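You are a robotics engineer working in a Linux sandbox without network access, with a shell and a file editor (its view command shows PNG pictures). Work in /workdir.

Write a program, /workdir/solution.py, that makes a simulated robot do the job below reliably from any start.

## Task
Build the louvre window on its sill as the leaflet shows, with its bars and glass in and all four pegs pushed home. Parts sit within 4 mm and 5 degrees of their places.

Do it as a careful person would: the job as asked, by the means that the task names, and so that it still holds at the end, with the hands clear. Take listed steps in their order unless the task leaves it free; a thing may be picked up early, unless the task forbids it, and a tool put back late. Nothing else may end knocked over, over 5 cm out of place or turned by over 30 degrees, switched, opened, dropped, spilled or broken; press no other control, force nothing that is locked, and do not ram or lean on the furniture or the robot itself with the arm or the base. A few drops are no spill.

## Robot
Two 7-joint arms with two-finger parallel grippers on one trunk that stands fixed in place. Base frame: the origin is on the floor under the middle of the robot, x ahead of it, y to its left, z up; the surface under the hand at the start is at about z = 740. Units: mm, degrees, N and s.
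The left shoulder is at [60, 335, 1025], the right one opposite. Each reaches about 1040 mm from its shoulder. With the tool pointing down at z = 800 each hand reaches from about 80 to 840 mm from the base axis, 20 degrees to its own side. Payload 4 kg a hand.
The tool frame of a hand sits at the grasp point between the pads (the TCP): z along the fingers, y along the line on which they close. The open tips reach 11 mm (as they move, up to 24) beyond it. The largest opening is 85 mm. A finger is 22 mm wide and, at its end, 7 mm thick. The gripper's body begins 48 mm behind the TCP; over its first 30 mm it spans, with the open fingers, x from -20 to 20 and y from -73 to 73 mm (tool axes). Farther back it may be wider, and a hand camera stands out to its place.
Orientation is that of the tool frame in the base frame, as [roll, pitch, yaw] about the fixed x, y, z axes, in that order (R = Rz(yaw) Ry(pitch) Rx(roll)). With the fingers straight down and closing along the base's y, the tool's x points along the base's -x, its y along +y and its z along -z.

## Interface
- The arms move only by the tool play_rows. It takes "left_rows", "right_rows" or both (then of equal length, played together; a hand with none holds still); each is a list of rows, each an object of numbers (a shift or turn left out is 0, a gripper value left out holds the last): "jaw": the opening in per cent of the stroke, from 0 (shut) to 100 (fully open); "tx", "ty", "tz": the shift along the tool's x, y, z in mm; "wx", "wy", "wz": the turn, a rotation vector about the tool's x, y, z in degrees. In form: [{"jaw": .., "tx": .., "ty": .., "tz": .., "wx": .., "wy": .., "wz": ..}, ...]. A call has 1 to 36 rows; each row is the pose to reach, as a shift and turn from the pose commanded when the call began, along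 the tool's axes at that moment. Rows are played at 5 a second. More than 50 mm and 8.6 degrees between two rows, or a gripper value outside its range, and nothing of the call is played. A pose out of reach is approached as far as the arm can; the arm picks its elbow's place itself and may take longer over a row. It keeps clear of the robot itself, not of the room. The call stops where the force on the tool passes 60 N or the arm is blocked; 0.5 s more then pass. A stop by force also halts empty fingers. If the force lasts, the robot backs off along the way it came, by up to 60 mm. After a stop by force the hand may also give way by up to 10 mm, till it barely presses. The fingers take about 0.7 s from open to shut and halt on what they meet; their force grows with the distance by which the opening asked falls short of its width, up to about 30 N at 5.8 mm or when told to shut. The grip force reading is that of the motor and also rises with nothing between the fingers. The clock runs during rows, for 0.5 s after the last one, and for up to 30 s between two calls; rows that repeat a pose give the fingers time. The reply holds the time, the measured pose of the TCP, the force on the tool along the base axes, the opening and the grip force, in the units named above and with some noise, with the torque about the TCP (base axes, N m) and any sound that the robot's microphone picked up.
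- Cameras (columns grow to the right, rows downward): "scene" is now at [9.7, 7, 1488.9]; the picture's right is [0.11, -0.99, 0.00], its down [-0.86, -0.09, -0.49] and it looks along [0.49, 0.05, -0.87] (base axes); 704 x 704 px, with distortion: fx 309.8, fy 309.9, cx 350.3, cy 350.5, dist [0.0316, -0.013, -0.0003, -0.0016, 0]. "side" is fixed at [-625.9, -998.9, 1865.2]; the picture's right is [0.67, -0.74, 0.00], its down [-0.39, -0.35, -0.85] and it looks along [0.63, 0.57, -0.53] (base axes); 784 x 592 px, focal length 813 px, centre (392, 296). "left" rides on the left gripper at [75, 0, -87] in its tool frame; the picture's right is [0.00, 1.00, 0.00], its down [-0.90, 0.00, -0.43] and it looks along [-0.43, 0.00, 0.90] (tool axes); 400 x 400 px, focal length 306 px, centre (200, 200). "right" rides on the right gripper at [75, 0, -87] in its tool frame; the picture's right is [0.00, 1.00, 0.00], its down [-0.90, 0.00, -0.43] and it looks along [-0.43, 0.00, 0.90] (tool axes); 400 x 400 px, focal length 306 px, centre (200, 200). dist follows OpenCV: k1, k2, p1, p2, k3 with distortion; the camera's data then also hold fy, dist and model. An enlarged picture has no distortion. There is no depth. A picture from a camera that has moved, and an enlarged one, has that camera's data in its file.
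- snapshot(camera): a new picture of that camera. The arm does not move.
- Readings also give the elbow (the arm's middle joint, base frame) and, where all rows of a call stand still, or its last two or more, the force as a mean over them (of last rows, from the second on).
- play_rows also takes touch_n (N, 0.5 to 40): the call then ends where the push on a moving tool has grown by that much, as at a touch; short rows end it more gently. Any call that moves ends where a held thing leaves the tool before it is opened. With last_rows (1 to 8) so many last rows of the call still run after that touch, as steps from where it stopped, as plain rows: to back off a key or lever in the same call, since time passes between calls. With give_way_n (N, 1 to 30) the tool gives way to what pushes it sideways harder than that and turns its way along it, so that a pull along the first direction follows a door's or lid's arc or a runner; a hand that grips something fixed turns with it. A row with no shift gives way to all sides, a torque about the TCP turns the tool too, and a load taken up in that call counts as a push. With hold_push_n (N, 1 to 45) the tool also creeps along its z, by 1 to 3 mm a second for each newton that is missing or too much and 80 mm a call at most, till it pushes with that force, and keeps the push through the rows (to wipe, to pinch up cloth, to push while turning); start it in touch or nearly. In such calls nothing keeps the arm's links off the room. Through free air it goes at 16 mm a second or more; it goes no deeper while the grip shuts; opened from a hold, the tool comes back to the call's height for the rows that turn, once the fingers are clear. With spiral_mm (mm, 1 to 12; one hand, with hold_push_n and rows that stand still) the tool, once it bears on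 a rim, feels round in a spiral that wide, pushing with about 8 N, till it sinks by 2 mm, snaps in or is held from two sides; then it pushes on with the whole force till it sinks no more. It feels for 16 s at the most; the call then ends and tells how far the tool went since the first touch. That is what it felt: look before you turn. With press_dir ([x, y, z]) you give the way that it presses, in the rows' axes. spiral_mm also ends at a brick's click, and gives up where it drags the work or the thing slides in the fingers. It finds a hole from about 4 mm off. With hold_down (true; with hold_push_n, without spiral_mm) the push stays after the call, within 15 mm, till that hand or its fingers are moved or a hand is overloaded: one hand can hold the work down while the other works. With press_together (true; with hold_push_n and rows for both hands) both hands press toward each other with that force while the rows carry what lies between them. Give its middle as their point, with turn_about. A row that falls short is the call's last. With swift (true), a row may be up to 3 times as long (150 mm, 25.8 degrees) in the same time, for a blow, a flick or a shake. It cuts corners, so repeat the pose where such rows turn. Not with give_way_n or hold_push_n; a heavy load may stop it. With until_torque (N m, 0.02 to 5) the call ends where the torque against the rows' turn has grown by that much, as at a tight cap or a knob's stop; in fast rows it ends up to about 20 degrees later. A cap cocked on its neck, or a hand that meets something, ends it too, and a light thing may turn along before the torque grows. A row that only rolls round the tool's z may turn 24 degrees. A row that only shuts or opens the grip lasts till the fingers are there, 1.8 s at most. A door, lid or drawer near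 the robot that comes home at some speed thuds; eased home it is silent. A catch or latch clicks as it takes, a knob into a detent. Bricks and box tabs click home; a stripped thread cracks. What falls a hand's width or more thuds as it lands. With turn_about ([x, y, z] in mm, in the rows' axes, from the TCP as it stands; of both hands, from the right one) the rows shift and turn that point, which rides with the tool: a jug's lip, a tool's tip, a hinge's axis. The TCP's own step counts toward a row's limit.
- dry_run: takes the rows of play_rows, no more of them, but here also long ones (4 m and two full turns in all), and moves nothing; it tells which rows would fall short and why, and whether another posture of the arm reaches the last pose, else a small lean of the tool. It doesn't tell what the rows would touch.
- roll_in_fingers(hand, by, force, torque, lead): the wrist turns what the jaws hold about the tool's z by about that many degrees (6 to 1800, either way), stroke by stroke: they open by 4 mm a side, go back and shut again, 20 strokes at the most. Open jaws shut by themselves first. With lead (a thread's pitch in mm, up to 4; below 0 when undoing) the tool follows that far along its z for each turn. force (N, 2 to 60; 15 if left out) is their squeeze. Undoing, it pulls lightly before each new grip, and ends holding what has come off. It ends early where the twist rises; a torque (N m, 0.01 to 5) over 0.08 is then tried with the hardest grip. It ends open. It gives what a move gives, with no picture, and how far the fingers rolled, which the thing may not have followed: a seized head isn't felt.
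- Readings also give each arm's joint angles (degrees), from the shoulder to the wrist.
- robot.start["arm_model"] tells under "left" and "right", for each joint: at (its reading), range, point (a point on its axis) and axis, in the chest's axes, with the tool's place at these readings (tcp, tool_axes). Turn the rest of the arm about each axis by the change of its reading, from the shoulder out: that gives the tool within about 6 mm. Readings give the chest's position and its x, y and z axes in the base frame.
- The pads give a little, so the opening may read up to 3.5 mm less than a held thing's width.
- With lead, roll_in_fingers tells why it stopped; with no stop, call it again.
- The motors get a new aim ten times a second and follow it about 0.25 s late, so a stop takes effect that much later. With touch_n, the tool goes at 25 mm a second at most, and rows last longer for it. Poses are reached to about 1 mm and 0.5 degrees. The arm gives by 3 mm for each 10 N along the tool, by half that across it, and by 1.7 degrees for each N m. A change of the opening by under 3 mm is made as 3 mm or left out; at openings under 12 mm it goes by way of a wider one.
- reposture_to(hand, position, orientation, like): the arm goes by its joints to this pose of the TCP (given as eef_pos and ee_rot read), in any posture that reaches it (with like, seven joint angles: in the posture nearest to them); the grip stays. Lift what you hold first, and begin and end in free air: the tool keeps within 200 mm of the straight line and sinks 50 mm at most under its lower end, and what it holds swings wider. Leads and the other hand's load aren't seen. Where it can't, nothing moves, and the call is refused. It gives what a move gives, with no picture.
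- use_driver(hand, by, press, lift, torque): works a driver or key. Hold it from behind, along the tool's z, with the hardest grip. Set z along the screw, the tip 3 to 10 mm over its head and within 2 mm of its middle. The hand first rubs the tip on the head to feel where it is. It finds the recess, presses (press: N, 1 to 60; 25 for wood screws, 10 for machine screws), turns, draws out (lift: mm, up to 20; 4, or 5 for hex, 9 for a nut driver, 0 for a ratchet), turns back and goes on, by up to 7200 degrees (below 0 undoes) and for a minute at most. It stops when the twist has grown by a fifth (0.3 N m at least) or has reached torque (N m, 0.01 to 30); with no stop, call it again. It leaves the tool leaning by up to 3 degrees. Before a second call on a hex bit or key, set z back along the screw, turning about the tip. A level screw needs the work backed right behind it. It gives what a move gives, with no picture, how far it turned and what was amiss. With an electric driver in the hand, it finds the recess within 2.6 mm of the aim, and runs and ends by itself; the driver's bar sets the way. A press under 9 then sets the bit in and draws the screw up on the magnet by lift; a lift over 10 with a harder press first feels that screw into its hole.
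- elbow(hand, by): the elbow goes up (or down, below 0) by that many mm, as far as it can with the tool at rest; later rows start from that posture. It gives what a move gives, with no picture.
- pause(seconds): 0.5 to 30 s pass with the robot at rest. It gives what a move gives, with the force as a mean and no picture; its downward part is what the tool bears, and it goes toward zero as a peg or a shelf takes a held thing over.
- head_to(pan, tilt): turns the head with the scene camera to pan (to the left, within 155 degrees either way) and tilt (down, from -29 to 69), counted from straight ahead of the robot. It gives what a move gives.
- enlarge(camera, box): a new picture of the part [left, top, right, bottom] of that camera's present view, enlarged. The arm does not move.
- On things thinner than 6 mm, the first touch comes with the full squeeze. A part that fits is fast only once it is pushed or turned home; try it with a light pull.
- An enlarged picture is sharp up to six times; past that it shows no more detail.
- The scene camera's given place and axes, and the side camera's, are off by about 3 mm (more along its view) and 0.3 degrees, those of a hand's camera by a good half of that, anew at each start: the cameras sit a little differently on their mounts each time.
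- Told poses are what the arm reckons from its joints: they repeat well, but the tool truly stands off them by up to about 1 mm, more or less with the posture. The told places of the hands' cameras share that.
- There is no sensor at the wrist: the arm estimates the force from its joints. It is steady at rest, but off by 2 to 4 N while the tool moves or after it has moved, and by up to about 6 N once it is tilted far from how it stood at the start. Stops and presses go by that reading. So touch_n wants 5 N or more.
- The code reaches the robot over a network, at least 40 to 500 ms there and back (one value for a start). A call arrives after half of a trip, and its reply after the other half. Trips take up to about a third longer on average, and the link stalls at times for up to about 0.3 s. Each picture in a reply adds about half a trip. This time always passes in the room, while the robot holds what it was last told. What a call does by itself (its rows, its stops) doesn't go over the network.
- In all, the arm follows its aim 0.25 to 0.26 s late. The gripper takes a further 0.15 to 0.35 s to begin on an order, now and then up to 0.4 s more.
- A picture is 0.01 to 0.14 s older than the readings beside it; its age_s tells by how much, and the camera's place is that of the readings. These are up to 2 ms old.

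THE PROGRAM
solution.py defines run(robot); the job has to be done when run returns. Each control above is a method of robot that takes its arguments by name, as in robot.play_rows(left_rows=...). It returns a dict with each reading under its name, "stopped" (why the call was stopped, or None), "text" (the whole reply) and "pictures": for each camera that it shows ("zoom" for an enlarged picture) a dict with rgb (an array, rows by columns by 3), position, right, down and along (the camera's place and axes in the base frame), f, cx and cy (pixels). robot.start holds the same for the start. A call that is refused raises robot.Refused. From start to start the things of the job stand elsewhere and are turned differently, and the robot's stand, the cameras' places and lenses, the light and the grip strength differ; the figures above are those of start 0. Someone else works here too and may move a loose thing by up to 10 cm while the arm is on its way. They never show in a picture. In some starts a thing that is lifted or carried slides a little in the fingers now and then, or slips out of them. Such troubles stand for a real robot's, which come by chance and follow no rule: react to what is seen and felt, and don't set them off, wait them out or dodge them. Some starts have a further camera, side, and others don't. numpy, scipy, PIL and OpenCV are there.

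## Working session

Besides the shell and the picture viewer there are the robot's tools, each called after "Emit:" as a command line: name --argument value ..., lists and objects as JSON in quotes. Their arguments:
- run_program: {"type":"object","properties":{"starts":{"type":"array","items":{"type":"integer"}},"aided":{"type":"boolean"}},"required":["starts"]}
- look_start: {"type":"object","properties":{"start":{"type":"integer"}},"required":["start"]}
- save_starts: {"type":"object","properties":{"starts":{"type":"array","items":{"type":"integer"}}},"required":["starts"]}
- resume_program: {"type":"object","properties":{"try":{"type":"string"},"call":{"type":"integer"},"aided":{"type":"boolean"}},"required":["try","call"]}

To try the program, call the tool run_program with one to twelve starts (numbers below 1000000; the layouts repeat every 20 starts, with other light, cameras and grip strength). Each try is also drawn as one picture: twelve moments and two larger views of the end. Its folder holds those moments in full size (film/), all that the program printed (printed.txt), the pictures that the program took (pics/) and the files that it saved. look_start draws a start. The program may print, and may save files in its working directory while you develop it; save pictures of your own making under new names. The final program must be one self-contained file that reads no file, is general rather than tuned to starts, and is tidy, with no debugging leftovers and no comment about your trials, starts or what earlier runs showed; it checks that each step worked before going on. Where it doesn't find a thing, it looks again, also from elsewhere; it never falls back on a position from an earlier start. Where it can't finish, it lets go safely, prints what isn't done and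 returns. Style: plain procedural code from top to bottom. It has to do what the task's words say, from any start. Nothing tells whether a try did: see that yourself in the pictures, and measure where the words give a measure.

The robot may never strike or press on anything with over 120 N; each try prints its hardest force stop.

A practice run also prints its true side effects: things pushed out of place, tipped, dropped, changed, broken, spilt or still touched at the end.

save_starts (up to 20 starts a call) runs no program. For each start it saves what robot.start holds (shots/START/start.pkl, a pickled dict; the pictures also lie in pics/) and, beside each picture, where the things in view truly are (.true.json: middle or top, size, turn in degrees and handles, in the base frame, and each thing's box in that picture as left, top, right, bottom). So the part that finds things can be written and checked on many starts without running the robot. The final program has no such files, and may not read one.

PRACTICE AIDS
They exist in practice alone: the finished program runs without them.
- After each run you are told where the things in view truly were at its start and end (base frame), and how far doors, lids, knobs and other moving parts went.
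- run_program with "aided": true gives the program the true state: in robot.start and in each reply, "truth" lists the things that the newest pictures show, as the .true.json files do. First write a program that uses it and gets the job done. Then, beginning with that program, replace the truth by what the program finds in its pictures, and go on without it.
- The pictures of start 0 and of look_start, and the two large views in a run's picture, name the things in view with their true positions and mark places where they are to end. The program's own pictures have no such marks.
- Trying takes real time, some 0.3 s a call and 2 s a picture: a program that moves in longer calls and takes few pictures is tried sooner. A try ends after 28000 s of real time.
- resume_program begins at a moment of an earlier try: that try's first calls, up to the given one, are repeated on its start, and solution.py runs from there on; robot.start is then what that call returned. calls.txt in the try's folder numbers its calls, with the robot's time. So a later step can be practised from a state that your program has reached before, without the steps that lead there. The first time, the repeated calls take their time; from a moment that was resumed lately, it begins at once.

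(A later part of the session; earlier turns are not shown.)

View /workdir/runs/078_start111/film.png

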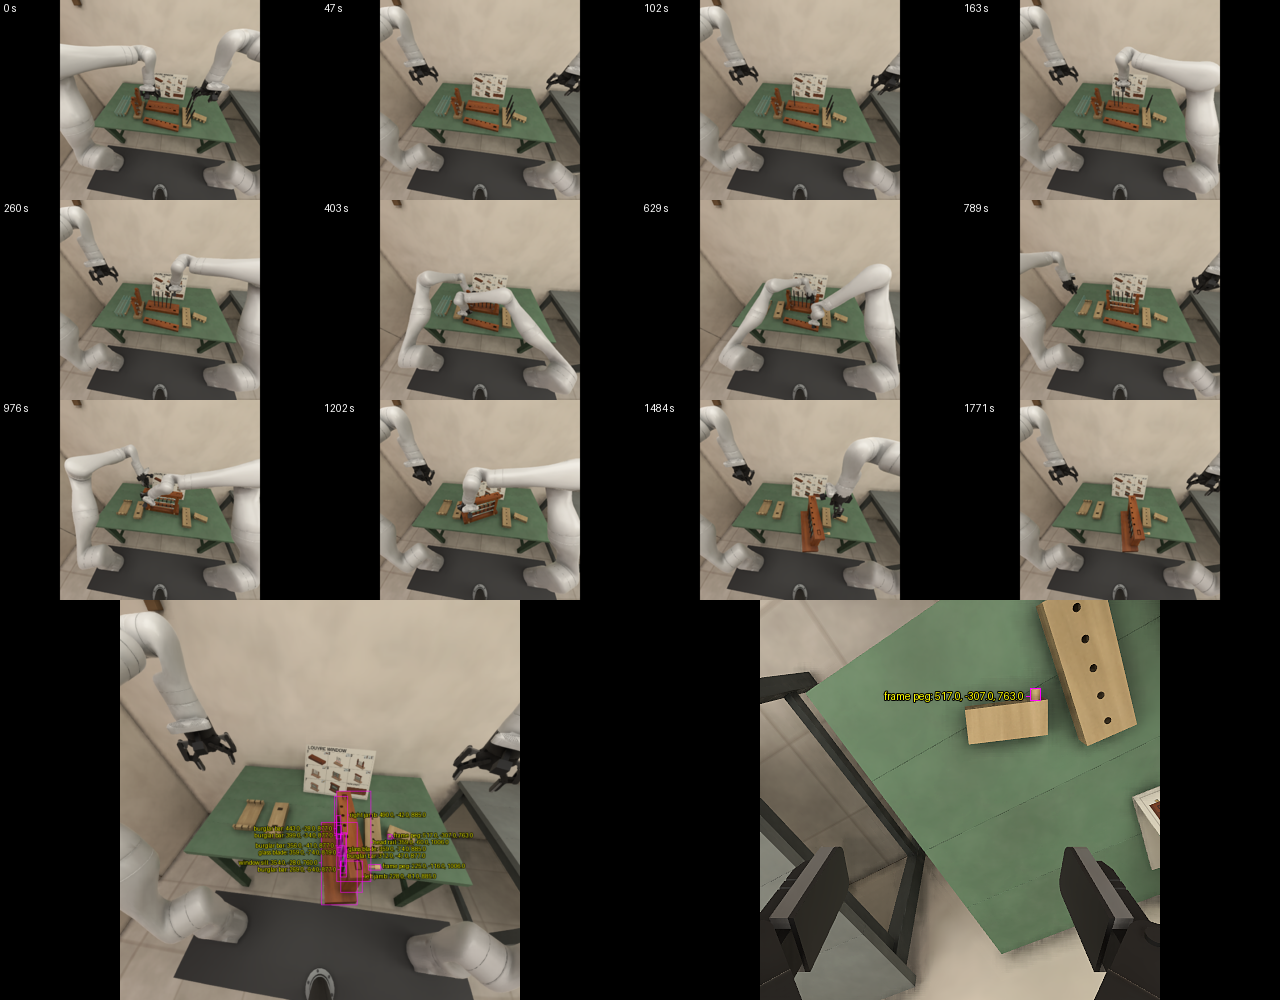

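```bash
cd /workdir; ls; wc -l dev/*.py; cat dev/10_head.py dev/20_vision.py
```

```text
__pycache__
bak
bak2
bak3
bak4
bak5
bak6
bak7
bak8
build.sh
dev
ff.sh
lg.sh
mont.py
pics
pr.py
prof.py
rl.sh
runs
shots
sm.sh
solution.py
start0
sub.py
   256 dev/10_head.py
   322 dev/20_vision.py
   251 dev/30_motion.py
   164 dev/40_find.py
   159 dev/50_handle.py
   274 dev/60_steps.py
   363 dev/70_recover.py
    72 dev/80_job.py
    18 dev/90_run.py
    47 dev/base0.py
     5 dev/cases.py
    80 dev/dbg.py
    11 dev/fuse.py
     4 dev/hook1.py
    10 dev/hook2.py
    50 dev/ik.py
     7 dev/lay.py
    74 dev/off.py
    27 dev/t1.py
    22 dev/t10.py
    14 dev/t11.py
    30 dev/t12.py
    51 dev/t13.py
    12 dev/t14.py
    16 dev/t15.py
    15 dev/t16.py
    47 dev/t2.py
    23 dev/t20.py
    34 dev/t21.py
    11 dev/t22.py
    21 dev/t23.py
    29 dev/t24.py
    12 dev/t25.py
    18 dev/t26.py
    30 dev/t27.py
    16 dev/t28.py
    37 dev/t3.py
     7 dev/t30.py
    10 dev/t31.py
    26 dev/t32.py
    10 dev/t33.py
    12 dev/t34.py
     7 dev/t35.py
    11 dev/t36.py
    18 dev/t4.py
    10 dev/t5.py
    30 dev/t6.py
    13 dev/t7.py
     8 dev/t8.py
    16 dev/t9.py
    65 dev/tools.py
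    13 dev/up.py
     5 dev/v.py
  2893 total
"""Builds the louvre window: bars, jambs, sill pegs, glass blades, head rail, head pegs.

Every part has an outline model that is fitted to the edges in the pictures: where it
lies, again in the fingers just before it goes in, and once more where it ends.
Poses are 4 x 4 matrices in the base frame, in mm. The sill's frame has its origin in the
middle of its top, x away from the robot, y along the sill and z up.
"""
import itertools

import cv2
import numpy as np
from scipy.spatial.transform import Rotation

TABLE = 740.0
CLEAR = 1090.0                      # an empty hand at this height passes over everything
UP = np.array([0.0, 0.0, 1.0])
HANDS = ("left", "right")
SIDE = {"left": 1, "right": -1}
SHOULDER = {"left": np.array([60.0, 335.0, 1025.0]), "right": np.array([60.0, -335.0, 1025.0])}
PARKED = [-50.0, 21.0, -61.0, 66.0, 19.0, 103.0, 144.0]     # the joints of an arm with its elbow out
WRIST = 309.5                       # from the grasp point back to the wrist

FRAME_X = -33.0                     # the plane of the jambs and the head rail, on the sill
JAMB_Y = 139.0
BAR_X, BAR_PITCH = -13.0, 44.0
BAR_LENGTH, BAR_DEPTH = 254.0, 30.0
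BAR_TOP = np.array([0.0, 0.0, BAR_LENGTH, 1.0])
BAR_SWAY = 6.0                      # how far the top of a bar can lean, for the play in its hole
JAMB_HEIGHT, TENON = 210.0, 29.0
CLIP_LEAN, CLIP_PITCH, CLIP_DEPTH = 30.0, 66.0, 63.5
PEG_HEAD, PEG_SHAFT, PEG_ROOM = 16.0, 50.0, 105.0
ROLLS = (0, -10, 10, -19, 19, -27, 27)  # how far the hand may be rolled about a peg

# Slack: how far a thing may be off, along and about its own axes (mm, degrees).
ON_TABLE = (10, 10, 0, 0, 0, 5)
IN_FINGERS = (4, 1.5, 5, 0.7, 3, 0.7)
LENS = (1, 1, 1, 0.1, 0.1, 0.1)
# The ways in which each kind of part may stand in its seat: how far out to the front, and with what play.
IN_SEAT = {"bar": [(0, (0, 0, 0, 1.8, 1.8, 0))],
           "jamb": [(0, (1, 1, 1.5, 1, 1, 1)), (0, (1, 1, 14, 1, 1, 1))],
           "peg": [(0, (4, 1.5, 1, 0, 0, 4))] + [(out, (4, 2.5, 1, 0, 0, 10)) for out in range(42, 0, -7)],
           "glass blade": [(0, (4, 3, 0, 0, 2, 1))],
           "head rail": [(0, (5, 4, 2, 0.5, 1, 1)), (0, (5, 4, 16, 3.5, 2, 1))]}

GAMMA = 1.8
# Colours, as log(red / green) and log(blue / green) beyond those of the table.
TINT = {"wood": (0.7, -0.22), "beech": (0.35, -0.09), "glass": (0.1, 0.19), "pane": (0.0, 0.15), "iron": (0.26, 0.08)}

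job = {}                            # the robot, its last readings, its cameras and the parts


class Trouble(Exception):
    """A step that did not work, and may be tried again."""


class Lost(Exception):
    """A part that cannot be got back."""


# ---------------------------------------------------------------- geometry

def shift(x=0.0, y=0.0, z=0.0):
    pose = np.eye(4)
    pose[:3, 3] = x, y, z
    return pose


def turn(axis, degrees):
    pose = np.eye(4)
    pose[:3, :3] = Rotation.from_euler(axis, degrees, degrees=True).as_matrix()
    return pose


def from_twist(twist):
    """The pose for a shift (mm) and a rotation vector (degrees)."""
    pose = shift(*twist[:3])
    pose[:3, :3] = Rotation.from_rotvec(twist[3:], degrees=True).as_matrix()
    return pose


def between(start, end):
    """The shift and rotation vector that lead from start to end, in the axes of start."""
    step = inverse(start) @ end
    return np.r_[step[:3, 3], Rotation.from_matrix(step[:3, :3]).as_rotvec(degrees=True)]


def inverse(pose):
    return np.linalg.inv(pose)


def apply(pose, points):
    return np.asarray(points, float) @ pose[:3, :3].T + pose[:3, 3]


def norm(vector):
    return np.linalg.norm(vector, axis=-1)


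def yaw_of(pose):
    return np.degrees(np.arctan2(pose[1, 0], pose[0, 0]))


def level(pose):
    """The pose with its place and heading, stood upright."""
    return shift(*pose[:3, 3]) @ turn("z", yaw_of(pose))


def pointing(lean=0.0, spin=0.0):
    """A tool that points down, spun about its axis, its fingers leaning ahead."""
    return turn("y", -lean) @ turn("z", spin) @ turn("y", 180)


# ---------------------------------------------------------------- models of the parts
# A model has solid boxes that hide what lies behind them, sharp edges (points with
# their directions), round pieces whose outline depends on the view, and spots of colour.

def box(low, high, pose=np.eye(4)):
    low, high = np.array(low, float), np.array(high, float)
    return pose @ shift(*(low + high) / 2), np.abs(high - low) / 2


def box_corners(solid):
    return apply(solid[0], list(itertools.product((-1, 1), repeat=3)) * solid[1])


def line(a, b, step=3.0):
    a, b = np.array(a, float), np.array(b, float)
    count = max(1, int(norm(b - a) / step))
    points = a + np.outer((np.arange(count) + 0.5) / count, b - a)
    return np.hstack([points, np.tile((b - a) / norm(b - a), (count, 1))])


def box_edges(solid, step=3.0):
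    pose, half = solid
    edges = []
    for axis in range(3):
        for a, b in ((1, 1), (1, -1), (-1, 1), (-1, -1)):
            ends = np.roll([[-1, a, b], [1, a, b]], axis, axis=1) * half
            edges.append(line(*apply(pose, ends), step))
    return np.vstack(edges)


def rectangle(pose, half_x, half_y, step=2.0):
    corners = apply(pose, [(-half_x, -half_y, 0), (half_x, -half_y, 0), (half_x, half_y, 0), (-half_x, half_y, 0)])
    return np.vstack([line(corners[i - 1], corners[i], step) for i in range(4)])


def ring(pose, radius, count=20):
    angle = np.arange(count) * 2 * np.pi / count
    cos, sin, zero = np.cos(angle), np.sin(angle), np.zeros(count)
    return np.hstack([apply(pose, radius * np.c_[cos, sin, zero]), np.c_[-sin, cos, zero] @ pose[:3, :3].T])


def turned_piece(pose, profile):
    """Points on a round piece; profile lists (z, radius)."""
    return np.vstack([ring(pose @ shift(z=z), radius, 32)[:, :3] for z, radius in profile])


def model(solids, edges=(), rounds=(), spots=(), tint=None):
    return {"solids": solids, "edges": np.vstack([np.zeros((0, 6)), *edges]), "rounds": rounds,
            "spots": np.vstack([np.zeros((0, 6)), *spots])[:, :3], "tint": tint}


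def beam_model(depth, length, height, middle, mortise, bar_radius, peg_z):
    """The sill or the head rail; the origin is in the middle of its top."""
    solid = box((-depth / 2, -length / 2, -height), (depth / 2, length / 2, 0))
    edges = [box_edges(solid, 5.0)] + [ring(shift(-depth / 2, y, peg_z) @ turn("y", 90), 4.5, 32) for y in (-JAMB_Y, JAMB_Y)]
    for z in (0, -height):
        edges += [rectangle(shift(middle, y, z), mortise[0] / 2, mortise[1] / 2) for y in (-JAMB_Y, JAMB_Y)]
        edges += [ring(shift(middle + BAR_X - FRAME_X, k * BAR_PITCH, z), bar_radius, 14) for k in range(-2, 3)]
    spots = [rectangle(np.eye(4), depth / 2 - 5, length / 2 - 8, 25.0)]
    return model([solid], edges, spots=spots, tint="wood")


def clip_frame(index):
    """A clip's floor in the jamb's frame: z runs out of its mouth, x across it."""
    return shift(6.8, 0, 7.2 + CLIP_PITCH * index) @ turn("y", -CLIP_LEAN)


def jamb_model(side):
    """The left (side 1) or right (-1) jamb; the origin is in the middle of its lower shoulder."""
    top = JAMB_HEIGHT + TENON
    solids = [box((-29, -14, 0), (29, 14, JAMB_HEIGHT)),
              box((-9, -14, JAMB_HEIGHT), (9, 14, top - 4)), box((-9, -14, 4 - TENON), (9, 14, 0))]
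    solids += [box((-6.4, -14 * side, -3), (6.4, -27.4 * side, CLIP_DEPTH), clip_frame(k)) for k in range(3)]
    edges = [box_edges(solid, step) for solid, step in zip(solids, (4, 2, 2, 5, 5, 5))]
    edges += [rectangle(shift(z=z), 6, 11) for z in (top, -TENON)]
    edges += [ring(shift(-9, 0, z) @ turn("y", 90), 5.0) for z in (JAMB_HEIGHT + 15, -15)]
    spots = [line((-24, 8 * side, 10), (-24, 8 * side, JAMB_HEIGHT - 10), 15), line((0, 0, JAMB_HEIGHT), (0, 0, top - 4))]
    return model(solids, edges, spots=spots, tint="wood")


def bar_model():
    """The origin is at the foot."""
    profile = [(0, 2), (5, 5), (BAR_LENGTH - 5, 5), (BAR_LENGTH, 2)]
    return model([box((-3.5, -3.5, 3), (3.5, 3.5, BAR_LENGTH - 3))], rounds=[turned_piece(np.eye(4), profile)], tint="iron")


def peg_model():
    """The origin is under the head; x runs along the shaft."""
    head = turned_piece(turn("y", 90), [(-PEG_HEAD, 6.2), (0.5 - PEG_HEAD, 7.2), (1.5 - PEG_HEAD, 7.7), (-1, 7.7), (0, 7)])
    shaft = turned_piece(turn("y", 90), [(0, 4.1), (PEG_SHAFT - 6, 4.1), (PEG_SHAFT, 2.5)])
    solids = [box((-PEG_HEAD, -5.4, -5.4), (0, 5.4, 5.4)), box((0, -2.9, -2.9), (PEG_SHAFT - 4, 2.9, 2.9))]
    return model(solids, rounds=[head, shaft], spots=[line((-PEG_HEAD, 0, 0), (-4, 0, 0))], tint="beech")


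def blade_model():
    """The origin is in the middle of the lower edge; y runs along the blade."""
    solid = box((-2.5, -123, 0), (2.5, 123, 76))
    edges = [rectangle(shift(z=76), 2.5, 123, 4.0)]
    edges += [rectangle(shift(0, y, 38) @ turn("x", 90), 2.5, 38) for y in (-123, 123)]
    edges += [line((-2.5, y, 76), (2.5, y, 76), 0.6) for y in (-123, 123)]
    return model([solid], edges, spots=[line((0, -122, 76), (0, 122, 76), 6)], tint="glass")


def block_model(length, width, height):
    """A beech holder; the origin is in the middle of its top."""
    solid = box((-length / 2, -width / 2, -height), (length / 2, width / 2, 0))
    spots = [rectangle(np.eye(4), length / 2 - 6, width / 2 - 6, 15.0)]
    return model([solid], [box_edges(solid)], spots=spots, tint="beech")


def fingers_model():
    """The edges of the wide open finger tips that the hand's camera sees, in the tool's frame."""
    lines = [((x, y, -24), (x, y, 6)) for x, y in ((-11, 42.5), (11, 43.9), (11, 49))]
    lines += [((x, y, z), (x, y + 4, z)) for x, y, z in ((-11, 42.5, -26.5), (11, 45, -26.5), (11, 45, 7.3))]
    lines.append(((-7, 42.5, 11), (7, 42.5, 11)))
    return model([box((-20, -73, -78), (20, 73, -48))], [line(*np.multiply(ends, (1, side, 1)), 1.0) for ends in lines for side in (-1, 1)])


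# For each kind of part: the hand that fits it, that tool's pose in the part's frame, and the width gripped.
GRIPS = {"bar": ("right", shift(z=BAR_LENGTH - 12) @ pointing(22), 10),
         "jamb": ("left", shift(z=JAMB_HEIGHT + 7) @ pointing(18), 28),
         "peg": ("right", shift(-19, 0, 12) @ pointing(14), 15),
         "glass blade": ("left", shift(z=64) @ pointing(0, 90), 5),
         "head rail": ("left", shift(z=-6) @ turn("x", -12) @ pointing(0, 90), 58)}


def new_part(name, shape, pose, holder=None):
    """A thing of the job. One that has a holder goes where that goes, and is given in its frame."""
    part = {"name": name, "model": shape, "holder": holder, "pose": holder["pose"] @ pose if holder else pose,
            "home": False, "astray": False}
    job["parts"].append(part)
    return part


def contents(holder):
    return [part for part in job["parts"] if part["holder"] is holder]


def relocate(thing, pose, apart=()):
    """Notes a thing's new pose, and with it those of what it holds, but for the parts listed."""
    for part in contents(thing):
        if not any(part is other for other in apart):
            part["pose"] = pose @ inverse(thing["pose"]) @ part["pose"]
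    thing["pose"] = pose

# ---------------------------------------------------------------- pictures

def lens_pose(camera):
    """Where a camera is told to be now."""
    return job["scene"]["told"] if camera == "scene" else tool_pose(camera) @ job[camera]["on_tool"]


def told_pose(picture):
    pose = shift(*picture["position"])
    pose[:3, :3] = Rotation.from_matrix(np.c_[picture["right"], picture["down"], picture["along"]]).as_matrix()
    return pose


def develop(rgb):
    """Linear light, in which edges lie true, and log brightness, in which shadows matter little."""
    rgb = rgb.astype(np.float32)
    shade = np.log(cv2.GaussianBlur(rgb, (0, 0), 1.0) + 12)
    slopes = [cv2.Sobel(shade, cv2.CV_32F, *way) / 8 for way in ((1, 0), (0, 1))]
    return {"light": cv2.GaussianBlur((rgb + 12) ** GAMMA, (0, 0), 0.8), "size": len(rgb), "slopes": slopes,
            "tints": shade[..., ::2] - shade[..., 1:2],
            "grain": max(0.002, float(np.median(norm(slopes[0][::3, ::3]))))}


def set_up_cameras():
    for camera in ("scene",) + HANDS:
        picture = job["last"]["pictures"][camera]
        job[camera] = {"told": told_pose(picture), "f": picture["f"], "size": picture["rgb"].shape[0],
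                       "centre": np.array([picture["cx"], picture["cy"]]), "mount": np.eye(4)}
        if camera in HANDS:
            tool = tool_pose(camera)
            job[camera].update(pose=tool, model=model([]), trail=[], on_tool=inverse(tool) @ told_pose(picture))


def hand_solids(tool, opening):
    """Rough boxes round a hand: six for its fingers, then its body, its camera and its wrist."""
    half, tip = opening / 2, finger_reach(opening)
    fingers = [box((-wide, side * half, tip - back), (wide, side * (half + thick), tip - front), tool)
               for wide, thick, front, back in ((11.5, 8, 0, 22), (14, 16, 22, 42), (18, 36, 42, 104)) for side in (-1, 1)]
    return fingers + [box((-52, -50, -350), (52, 50, -80), tool), box((-21, -45 - half, -80), (21, 45 + half, -47), tool),
                      box((20, -20, -140), (100, 20, -80), tool), box((0, -48, -185), (85, 48, -140), tool),
                      box((-66, -66, -370), (66, 66, -245), tool)]


def arm_solids(hand, own_camera):
    """Rough boxes round an arm, to know what it hides."""
    tool = tool_pose(hand)
    solids = hand_solids(tool, job["last"][hand + "_width"])[:6 if own_camera else None]
    if not own_camera:
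        elbow = np.array(job["last"][hand + "_elbow"])
        for end in (SHOULDER[hand], apply(tool, (0, 0, -310))):
            link = shift(*elbow)
            link[:3, :3] = Rotation.align_vectors([end - elbow], [(0, 0, 1)])[0].as_matrix()
            solids.append(box((-50, -50, -50), (50, 50, norm(end - elbow) + 50), link))
    return solids


def look(camera, points=None, margin=15.0):
    """A picture, enlarged round the given points as far as that shows more."""
    lens = job[camera]
    size, low = lens["size"], np.zeros(2)
    if points is not None:
        seen = apply(inverse(lens_pose(camera) @ lens["mount"]), np.atleast_2d(points))
        depth = np.maximum(seen[:, 2:], 20.0)
        pixels, pad = lens["centre"] + lens["f"] * seen[:, :2] / depth, margin * lens["f"] / depth
        first, last = np.clip((pixels - pad).min(0), 0, size), np.clip((pixels + pad).max(0), 0, size)
        size = np.clip((last - first).max(), size / 6, size)
        low = np.clip((first + last - size) / 2, 0, lens["size"] - size)
    picture = job["robot"].enlarge(camera=camera, box=[float(v) for v in (*low, *(low + size))])["pictures"]["zoom"]
    view = {"camera": camera, "told": told_pose(picture), "f": picture["f"], **develop(picture["rgb"]),
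            "centre": np.array([picture["cx"], picture["cy"]]),
            "arms": [solid for hand in HANDS for solid in arm_solids(hand, hand == camera)]}
    view["pose"] = view["told"] @ lens["mount"]
    if "table" not in lens:
        colours = view["tints"].reshape(-1, 2)
        lens["table"] = np.median(colours[colours[:, 0] < np.percentile(colours[:, 0], 8) + 0.1], axis=0)
    return view


def project(view, points):
    seen = apply(inverse(view["pose"]), points)
    return view["centre"] + view["f"] * seen[..., :2] / np.maximum(seen[..., 2:], 1.0)


def sample(image, pixels):
    pixels = (pixels - 0.5).astype(np.float32)
    return cv2.remap(image, pixels[..., 0], pixels[..., 1], cv2.INTER_LINEAR, borderMode=cv2.BORDER_REPLICATE)


def hidden(points, eye, solids):
    """Which points lie in or behind one of the boxes."""
    covered = np.zeros(len(points), bool)
    for pose, half in solids:
        start = (points - pose[:3, 3]) @ pose[:3, :3]
        ray = (eye - pose[:3, 3]) @ pose[:3, :3] - start + 1e-9
        near, far = (-half + 0.05 - start) / ray, (half - 0.05 - start) / ray
        enter, leave = np.minimum(near, far).max(1), np.maximum(near, far).min(1)
        covered |= (enter < leave) & (leave > 0) & (enter < 1)
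    return covered


def solids_of(part):
    return [(part["pose"] @ pose, half) for pose, half in part["model"]["solids"]]


def members(thing):
    """A hand or a rack that has no model of its own is known by what it holds."""
    return [thing] if thing["model"]["solids"] else contents(thing)


def corners(thing):
    return np.vstack([box_corners(solid) for part in members(thing) for solid in solids_of(part)])


def outline(view, thing, alone=False):
    """The edges that the view should show, in the thing's frame.

    For a thing taken alone, only itself and its contents count as hiding them.
    """
    others = [thing] + contents(thing) if alone else job["parts"]
    cover = [solid for part in others if part["model"]["tint"] != "glass" for solid in solids_of(part)]
    found = [np.zeros((0, 6))]
    for part in members(thing):
        edges = [part["model"]["edges"]]
        for cloud in part["model"]["rounds"]:
            pixels = project(view, apply(part["pose"], cloud)).astype(np.float32)
            hull = cloud[cv2.convexHull(pixels, returnPoints=False)[:, 0]]
            edges += [line(hull[i - 1], hull[i], 2.5) for i in range(len(hull))]
        edges = np.vstack(edges)
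        if not alone:
            pixels = project(view, apply(part["pose"], edges[:, :3]))
            edges = edges[((pixels > 4) & (pixels < view["size"] - 4)).all(1)]
        solids = cover + solids_of(part) + ([] if alone else view["arms"])
        edges = edges[~hidden(apply(part["pose"], edges[:, :3]), view["pose"][:3, 3], solids)]
        seat = inverse(thing["pose"]) @ part["pose"]
        found.append(np.c_[apply(seat, edges[:, :3]), edges[:, 3:] @ seat[:3, :3].T])
    return np.vstack(found)


def match_edges(view, part, reach, contrast=3):
    """Looks to both sides of the part's outline for the picture's edges, reach mm far.

    Gives the outline's points in the part's frame, the way in space that each is measured
    along, and how far that way the picture's edge lies (nan where there is none).
    """
    edges = outline(view, part)
    if len(edges) == 0:
        return np.zeros((0, 3)), np.zeros((0, 3)), np.zeros(0)
    points = apply(part["pose"], edges[:, :3])
    pixels = project(view, points)
    along = project(view, points + 0.1 * edges[:, 3:] @ part["pose"][:3, :3].T) - pixels
    along /= norm(along)[:, None] + 1e-9
    across = np.c_[-along[:, 1], along[:, 0]]
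    seen = apply(inverse(view["pose"]), points)
    scale = view["f"] / seen[:, 2]
    width = max(reach * np.median(scale), 2.0)
    steps = np.arange(-np.ceil(width) - 1, np.ceil(width) + 1.1, 0.5)
    grid = pixels[:, None] + steps[None, :, None] * across[:, None]
    profile = sum(sample(view["light"], grid + k * along[:, None]) for k in (-2, 0, 2))
    profile /= GAMMA * np.exp(np.log(profile).mean(1, keepdims=True))
    slope, steps = norm(profile[:, 2:] - profile[:, :-2]), steps[1:-1]
    before, peak, after = slope[:, :-2], slope[:, 1:-1], slope[:, 2:]
    merit = np.sqrt(peak) * ((peak >= before) & (peak > after) & (peak > contrast * view["grain"]))
    merit *= np.exp(-(steps[1:-1] / width) ** 2)
    best = np.arange(len(points)), merit.argmax(1)
    bend = np.minimum(before[best] - 2 * peak[best] + after[best], -1e-9)
    offset = steps[1:-1][best[1]] + 0.25 * (before[best] - after[best]) / bend
    way = np.c_[across, -(across * seen[:, :2]).sum(1) / seen[:, 2]] @ view["pose"][:3, :3].T
    return edges[:, :3], way, np.where(merit[best] > 0, offset / scale, np.nan)


def support(views, *parts):
    """The share of the parts' visible outline that has an edge in the pictures. That of glass is bright, and blurred by glare."""
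    tolerance, contrast = (1.5, 6) if members(parts[0])[0]["model"]["tint"] == "glass" else (0.8, 3)
    offsets = np.concatenate([match_edges(view, part, 1.25 * tolerance, contrast)[2] for view in views for part in parts])
    return np.sum(np.abs(offsets) < tolerance) / max(len(offsets), 20)


def fit(views, free, reach=3.0, mounts=None, expected=None):
    """Moves parts until their outlines lie on the pictures' edges.

    free lists (part, slack), the slack being how far it may be off its present (or expected)
    pose along and about its own axes. mounts gives a slack to cameras. Gives their fitted mounts.
    """
    mounts = mounts or {}
    seats = {view["camera"]: inverse(view["told"]) @ view["pose"] for view in views}
    nodes = [part for part, _ in free] + [{"pose": seats[camera]} for camera in mounts]
    slack = np.concatenate([np.array(s, float) for s in [s for _, s in free] + list(mounts.values())]) + 1e-4
    priors = (expected or [part["pose"] for part, _ in free]) + [job[camera]["mount"] for camera in mounts]
    column = {camera: 6 * (len(free) + i) for i, camera in enumerate(mounts)}
    for reach in np.geomspace(reach, 1.0, 6):
        rows, offsets = [], []
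        for view in views:
            for i, (part, _) in enumerate(free):
                points, way, offset = match_edges(view, part, reach)
                found = np.isfinite(offset)
                points, way = points[found], way[found]
                row = np.zeros((len(points), len(slack)))
                local = way @ part["pose"][:3, :3]
                row[:, 6 * i:6 * i + 6] = np.c_[local, np.radians(np.cross(points, local))]
                if view["camera"] in mounts:
                    seen, local = apply(inverse(view["pose"]) @ part["pose"], points), way @ view["pose"][:3, :3]
                    first = column[view["camera"]]
                    row[:, first:first + 6] = -np.c_[local, np.radians(np.cross(seen, local))]
                rows.append(row)
                offsets.append(offset[found])
        rows, offsets = np.vstack(rows), np.concatenate(offsets)
        drift = np.concatenate([between(prior, node["pose"]) for prior, node in zip(priors, nodes)])
        step = np.zeros(len(slack))
        for spread in reach * np.array([1, 0.5, 0.3, 0.25, 0.25]):
            weighted = rows.T / (1 + ((offsets - rows @ step) / spread) ** 2) ** 2
            step = np.linalg.solve(weighted @ rows + np.diag(slack ** -2), weighted @ offsets - drift / slack ** 2)
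        for node, twist in zip(nodes, step.reshape(-1, 6)):
            relocate(node, node["pose"] @ from_twist(twist), apart=nodes)
        for view in views:
            if view["camera"] in mounts:
                view["pose"] = view["told"] @ nodes[column[view["camera"]] // 6]["pose"]
    return {camera: nodes[first // 6]["pose"] for camera, first in column.items()}


def edge_distances(view):
    """For eight directions, each pixel's distance from the nearest edge of that direction."""
    if "distances" not in view:
        dx, dy = view["slopes"]
        strongest = np.argmax(dx ** 2 + dy ** 2, axis=2)[..., None]
        dx, dy = (np.take_along_axis(slope, strongest, 2)[..., 0] for slope in (dx, dy))
        counts = [np.clip(slope * 20 / view["grain"], -30000, 30000).astype(np.int16) for slope in (dx, dy)]
        edges = cv2.Canny(*counts, 50, 100, L2gradient=True) > 0
        direction = np.arctan2(dy, dx) * 8 / np.pi
        maps = [~(edges & (np.abs((direction - k) % 8 - 4) < 0.9)) for k in range(8)]
        view["distances"] = np.stack([cv2.distanceTransform(m.astype(np.uint8), cv2.DIST_L2, 3) for m in maps])
    return view["distances"]


def rate_poses(view, pose, edges, spots, twists, grain, weights=None):
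    """How well the edges and the spots of colour would match the view at each twist from the pose."""
    seen_from = inverse(view["pose"]) @ pose
    turns = (seen_from[:3, :3] @ Rotation.from_rotvec(twists[:, 3:], degrees=True).as_matrix()).astype(np.float32)
    origins = apply(seen_from, twists[:, :3]).astype(np.float32)[:, :, None]

    def place(points):
        seen = turns @ points.T.astype(np.float32) + origins
        scale = np.float32(view["f"]) / np.maximum(seen[:, 2], 1)
        u, v = seen[:, 0] * scale + np.float32(view["centre"][0]), seen[:, 1] * scale + np.float32(view["centre"][1])
        inside = (u > 0) & (v > 0) & (u < view["size"]) & (v < view["size"])
        return u, v, (v.astype(int) * inside, u.astype(int) * inside), inside, scale

    u, v, pixel, inside, scale = place(edges[:, :3])
    u2, v2 = place(edges[:, :3] + edges[:, 3:])[:2]
    direction = np.rint(np.arctan2(v2 - v, u2 - u) * (8 / np.pi)).astype(int) % 8
    distance = edge_distances(view)[(direction, *pixel)] / (grain * scale + 1)
    rating = np.average(np.maximum(1 - distance, 0) * inside, 1, weights)
    for tint, points in spots.items():
        _, _, pixel, inside, _ = place(points)
        rating *= 0.2 + 0.8 * (likeness(view, tint)[pixel] * inside).mean(1)
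    return rating


def likeness(view, tint):
    """How much each pixel has that colour, from 0 to 1."""
    if tint not in view:
        off = view["tints"] - job[view["camera"]]["table"] - TINT[tint]
        view[tint] = np.exp(-(norm(off) / (0.1 + 0.25 * norm(TINT[tint]))) ** 4)
        brightness = view["light"][..., 1] / np.median(view["light"][..., 1])
        view[tint] *= {"iron": brightness < 1, "beech": brightness > 0.35}.get(tint, True)
    return view[tint]


def coloured(view, part):
    """The share of the part's spots that have its colour in the view."""
    pixels = project(view, apply(part["pose"], part["model"]["spots"]))
    return sample(likeness(view, part["model"]["tint"]), pixels[None]).mean()


def search(views, thing, span):
    """Moves the thing to its best match within span, along and about its own axes."""
    random, span = np.random.default_rng(0), np.array(span, float)
    wide = span[:3].max() > 30
    shown = [(view, outline(view, thing, alone=wide)) for view in views]
    shown = [(view, random.permutation(edges)[:160], len(edges)) for view, edges in shown if len(edges) > 5]
    if not shown:
        return
    spots = {}
    if wide and members(thing)[0]["model"]["tint"]:
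        points = [apply(inverse(thing["pose"]) @ part["pose"], part["model"]["spots"]) for part in members(thing)]
        spots[members(thing)[0]["model"]["tint"]] = random.permutation(np.vstack(points))[:40]
    points = np.vstack([edges for _, edges, _ in shown])[:, :3]
    levers = np.r_[1, 1, 1, [np.radians(norm(np.delete(points, axis, 1)).max()) for axis in range(3)]]
    twists = random.uniform(-span, span, (40000 if wide else 3000, 6))
    twists[0] = 0
    for grain in (12, 6, 3, 1.5) if wide else (5, 2.5, 1.2):
        rating = sum(count * np.concatenate([rate_poses(view, thing["pose"], edges, spots, twists[i:i + 4000], grain)
                                             for i in range(0, len(twists), 4000)]) for view, edges, count in shown)
        best = twists[np.argsort(-rating)[:100]]
        jitter = random.normal(0, grain / 3, (3000, 6)) / levers
        twists = np.clip(np.vstack([best, np.repeat(best, 30, axis=0) + jitter]), -span, span)
    relocate(thing, thing["pose"] @ from_twist(best[0]))


def measure(views, thing, span, slack):
    """Finds a thing's pose within span of where it is expected. Gives the share of its outline that is seen there."""
    expected = thing["pose"]
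    search(views, thing, span)
    fit(views, [(thing, slack)], 2.0, expected=[expected])
    return support(views, thing)


def measure_about(views, part, pivot, span, slack):
    """Measures a part, with the span and the slack given along and about the axes of the pivot."""
    holder, part["holder"] = part["holder"], {"pose": pivot, "model": model([])}
    seen = measure(views, part["holder"], span, slack)
    part["holder"] = holder
    return seen


def align(view, anchor, span):
    """Roughly corrects a view's pose, so that it shows the anchor where that is known to be."""
    pose = anchor["pose"]
    if len(outline(view, anchor)) >= 15:
        search([view], anchor, span)
        view["pose"] = pose @ inverse(anchor["pose"]) @ view["pose"]
        relocate(anchor, pose)
```

```bash
cd /workdir; cat dev/30_motion.py
```

```text
# ---------------------------------------------------------------- motion

def tool_pose(hand):
    pose = shift(*job["last"][hand + "_eef_pos"])
    pose[:3, :3] = Rotation.from_euler("xyz", job["last"][hand + "_ee_rot"], degrees=True).as_matrix()
    return pose


def finger_reach(opening):
    """How far the finger tips lie beyond the grasp point."""
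    return 24 - 57 * (1 - np.sqrt(1 - (opening / 114 - 0.1) ** 2))


def call(control, **arguments):
    """Works a control of the robot, and makes sure that the hands still hold their parts."""
    reply = getattr(job["robot"], control)(**arguments)
    job["last"] = {**job["last"], **reply}
    for hand in HANDS:
        relocate(job[hand], tool_pose(hand))
        for part in contents(job[hand]):
            if reply[hand + "_width"] < job[hand]["width"] - 3:
                part.update(holder=None, astray=True)
                set_jaws(hand, job[hand]["width"] + 12)
                raise Trouble("the %s slipped out of the fingers" % part["name"])
    return reply


def path(start, poses, stride):
    """Even steps along straight legs through the poses, with a rest at each corner."""
    steps = []
    for pose in poses:
        twist = between(start, pose)
        count = int(np.ceil(max(norm(twist[:3]) / stride, norm(twist[3:]) / 7.5)))
        steps += [start @ from_twist(twist * (i + 1) / count) for i in range(count)] + [pose]
        start = pose
    return steps


def as_row(start, end):
    return dict(zip(("tx", "ty", "tz", "wx", "wy", "wz"), map(float, between(start, end))))


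def play(hand, start, steps, opening=None, **options):
    """Plays the steps as rows. Tells whether they ran to their end."""
    while steps:
        batch, steps = steps[:36], steps[36:]
        rows = [as_row(start, step) for step in batch]
        if opening is not None:
            rows = [{**row, "jaw": float(min(opening / 0.85, 100))} for row in rows]
        reply = call("play_rows", **{hand + "_rows": rows}, **options)
        if reply["stopped"]:
            call("pause", seconds=0.5)
        if reply["stopped"] or "out of reach" in reply["text"]:
            return False
        start = batch[-1]
    return True


def follow(hand, steps, opening=None):
    """Plays the steps through free air, going on past one that lies a little out of reach. Tells whether it got there."""
    for _ in range(4):
        steps = path(tool_pose(hand), steps[:1], 45.0)[:-2] + steps
        done = play(hand, tool_pose(hand), steps, opening)
        misses = np.array([norm(between(step, tool_pose(hand))) for step in steps])
        job[hand]["trail"] += steps[:misses.argmin() + 1]
        if misses[-1] > 5: note("SHORT", hand, fmt(between(steps[-1], tool_pose(hand))), job["last"][hand + "_joint angles"], DBG["reply"]["text"].count("out of reach"))  #D
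        if done or misses.min() > 45 or "out of reach" not in job["last"]["text"]:
            return done
        steps = steps[misses.argmin() + 2:] or steps[-1:]
    return False


def move(hand, *poses, stride=40.0, opening=None):
    """Moves the tool through free air, by way of the poses."""
    if max(strain(hand, pose) for pose in poses) > 12: note("STRAIN", hand, fmt([strain(hand, pose) for pose in poses]))  #D
    follow(hand, path(tool_pose(hand), poses, stride), opening)
    if norm(between(poses[-1], tool_pose(hand))) > 15:
        raise Trouble("the %s arm did not get where it was sent" % hand)


def settle(hand, goal, point=(0, 0, 0)):
    """Moves the tool to the goal nearby, and a point that rides with it exactly so."""
    move(hand, goal, stride=10.0)
    for _ in range(2):
        miss = apply(goal, point) - apply(tool_pose(hand), point)
        if norm(miss) > 0.6:
            move(hand, shift(*miss) @ tool_pose(hand))


def feel(hand, goal, force, stride=2.0):
    """Moves the tool until it meets something. Tells whether it reached the goal first."""
    return play(hand, tool_pose(hand), path(tool_pose(hand), [goal], stride), touch_n=force)


def wiggle(hand, way, radius):
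    """Moves the tool in small circles while it presses lightly along the way."""
    start = tool_pose(hand)
    way = way @ start[:3, :3]
    axes = Rotation.align_vectors([way], [UP])[0].as_matrix()
    circles = [(min(i, 24 - i, 3) / 3 * radius, i * np.pi / 6) for i in range(1, 25)]
    steps = [start @ shift(*axes @ (r * np.cos(angle), r * np.sin(angle), 0)) for r, angle in circles]
    play(hand, start, steps, hold_push_n=6, press_dir=way.tolist())


def press(way, distance, force):
    """Presses the right hand along the way, with that force at most, to about distance mm ahead.

    Gives how much farther than that it went, or nan if it met no resistance there.
    The left hand bears the push. The arms give under it, so after each step they are driven back
    toward their lines, and in the end they are eased off together. What sticks is rocked from side to side.
    """
    def readings(name):
        return np.array([job["last"][hand + name] for hand in HANDS])

    def drive(steps, shares, rocking=0.0):
        aims[:] += steps
        shifts = np.multiply.outer(shares, steps)
        shifts[:, 1] += rocking
        rows = {hand + "_rows": [as_row(tools[i], shift(*step) @ tools[i]) for step in shifts[:, i]] for i, hand in enumerate(HANDS)}
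        return not call("play_rows", **rows)["stopped"]

    tools, origins, unloaded = [tool_pose(hand) for hand in HANDS], readings("_eef_pos"), readings("_force")
    phase = np.arange(1, 13) * np.pi / 6
    figure = 5 * np.outer(np.sin(phase), np.cross(UP, way)) + 3 * np.outer(np.sin(2 * phase), UP)
    aims, before = np.zeros((2, 3)), 0.0
    for _ in range(50):
        gone, load = readings("_eef_pos") - origins, readings("_force") - unloaded
        depth = (gone[1] - gone[0]) @ way
        note("press", fmt(gone), fmt(aims - gone), fmt(load), job["last"]["left_ee_rot"], job["last"]["right_ee_rot"])  #D
        lag, push = (aims - gone)[1] @ way, -load[1] @ way
        if norm(load).max() > force * (1 if depth < distance else 0.75) or depth > distance + 8:
            break
        if norm(aims - gone).max() > 36 or lag > 2 * norm(load[1]) + 6:
            break
        across = 0.15 * load - 0.5 * gone
        along = [-1.5 * gone[0] @ way, 2.2 + np.clip(depth - before, 0, 2)]
        stuck = depth < min(before + 0.7, distance - 1.5) and norm(load[1]) > 20
        before = depth
        if not drive(across + np.outer(along - across @ way, way), *((np.ones(12), figure) if stuck else ([0.7, 1],))):
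            return np.nan
    drive(readings("_eef_pos") - origins - aims, np.r_[1:9, 8] / 8)
    note("eased", "%.1f of %.1f lag %.1f push %.1f" % (depth, distance, lag, push), fmt(readings("_eef_pos") - origins), fmt(readings("_force") - unloaded), job["last"]["right_joint angles"])  #D
    return depth - distance if lag > 2 and push > 3 else np.nan


def set_jaws(hand, opening):
    """Opens or shuts the fingers to that many mm, and gives their opening."""
    call("play_rows", **{hand + "_rows": [{"jaw": float(min(opening / 0.85, 100))}] * 2})
    return job["last"][hand + "_width"]


def raised(pose, by):
    return shift(z=by) @ pose


def backed(tool, by):
    """The tool's pose, drawn back upward in the plane between its fingers."""
    way = UP - tool[:3, 1] * tool[2, 1]
    return shift(*way * by / norm(way)) @ tool


def strain(hand, pose):
    """How far the arm would be stretched or folded beyond its easy reach."""
    reach = norm(apply(pose, (0, 0, -WRIST)) - SHOULDER[hand])
    return max(255 - reach, reach - 680, 0)


def laden(hand):
    return any(part["name"] != "peg" for part in contents(job[hand]))


def free_hands(y):
    """The hands that hold nothing, the one on that side of the table first."""
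    return [hand for hand in (HANDS if y > 0 else HANDS[::-1]) if not contents(job[hand])]


def aloft(hand, pose, height):
    """The tool's pose, raised to that height. Unless it bears a large part, it is tipped as its reach requires."""
    pose = raised(pose, max(height - pose[2, 3], 0))
    if laden(hand):
        return pose
    tipped = [pose @ turn("y", angle) for angle in (0, 15, -15, 30, -30)]
    tipped += [shift(*pose[:3, 3]) @ turn("y", -angle) @ shift(*-pose[:3, 3]) @ pose for angle in (10, 20, 30)]
    tipped += [pose @ turn("y", angle) for angle in (45, -45)]
    return min(tipped, key=lambda tool: strain(hand, tool) + 999 * (tool[2, 2] > -0.45))


def wrist_turn(hand, tools, near=20.0):
    """About how far the last joint is turned at each pose of the tool, and the tool's spin that goes with that."""
    x, y, _ = (tools[..., :3, 3] - SHOULDER[hand]).T
    heading = np.degrees(np.arctan2(y, x))
    spin = np.degrees(np.arctan2(-tools[..., 1, 0] - tools[..., 0, 1], tools[..., 1, 1] - tools[..., 0, 0]))
    joint = (PARKED[6] - SIDE[hand] * (spin - heading) - near + 180) % 360 - 180 + near
    return joint, heading + SIDE[hand] * (PARKED[6] - joint)


def turning(hand, start, end):
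    """Poses from start to end, which turn the hand the way round that its last joint can go."""
    spins = wrist_turn(hand, start, 10 + job["last"][hand + "_joint angles"][6] / 3.5)[1], wrist_turn(hand, end)[1]
    ends = [np.r_[between(np.eye(4), pose @ inverse(pointing(0, spin))), spin] for pose, spin in zip((start, end), spins)]
    return [from_twist(step[:6]) @ pointing(0, step[6]) for step in np.linspace(*ends, 2 + int(np.ptp(spins) / 120))]


def route(hand, goal, height=CLEAR):
    """The poses that lead up and over everything on the table, to above the goal."""
    return turning(hand, aloft(hand, tool_pose(hand), height), aloft(hand, goal, height))


def travel(hand, goal, opening=None, height=CLEAR):
    twist = between(tool_pose(hand), goal)
    near = norm(tool_pose(hand)[:2, 3] - goal[:2, 3]) < 15 and norm(twist[3:]) < 10
    move(hand, *([] if near else route(hand, goal, height)), goal, opening=opening)


def can_follow(hand, poses):
    rows = [as_row(tool_pose(hand), pose) for pose in poses]
    text = job["robot"].dry_run(**{hand + "_rows": rows})["text"]
    if "short" in text: note("DRY", hand, len(rows), text[:300].replace("\n", " "))  #D
    return "short" not in text


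def descend(hand, goal):
    """Comes down the last of the way to the goal, feeling for what may be in between."""
    if not feel(hand, goal, 10, stride=5.0):
        raise Trouble("something is in the way of the %s hand" % hand)


def parking(hand):
    return shift(450, 410 * SIDE[hand], 1180) @ pointing(0, 30 * SIDE[hand])


def park():
    """Puts the hands that bear no large part out of the way, their elbows out of the head's view."""
    for hand, side in SIDE.items():
        if laden(hand):
            continue
        goal = parking(hand)
        try:
            if norm(between(tool_pose(hand), goal)) > 10:
                travel(hand, goal)
        except Trouble:
            if tool_pose(hand)[2, 3] < CLEAR + 40:
                raise
        if np.abs(np.subtract(job["last"][hand + "_joint angles"], PARKED)).max() > 35:
            note("reposture", hand, job["last"][hand + "_joint angles"], job["last"][hand + "_elbow"])  #D
            try:
                call("reposture_to", hand=hand, position=goal[:3, 3].tolist(), orientation=[180.0, 0.0, side * -150.0], like=PARKED)
            except job["robot"].Refused as refusal:
                print("The %s arm keeps its posture: %s" % (hand, refusal))
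            note("    ->", job["last"][hand + "_joint angles"], job["last"][hand + "_elbow"], pp(tool_pose(hand)))  #D
```

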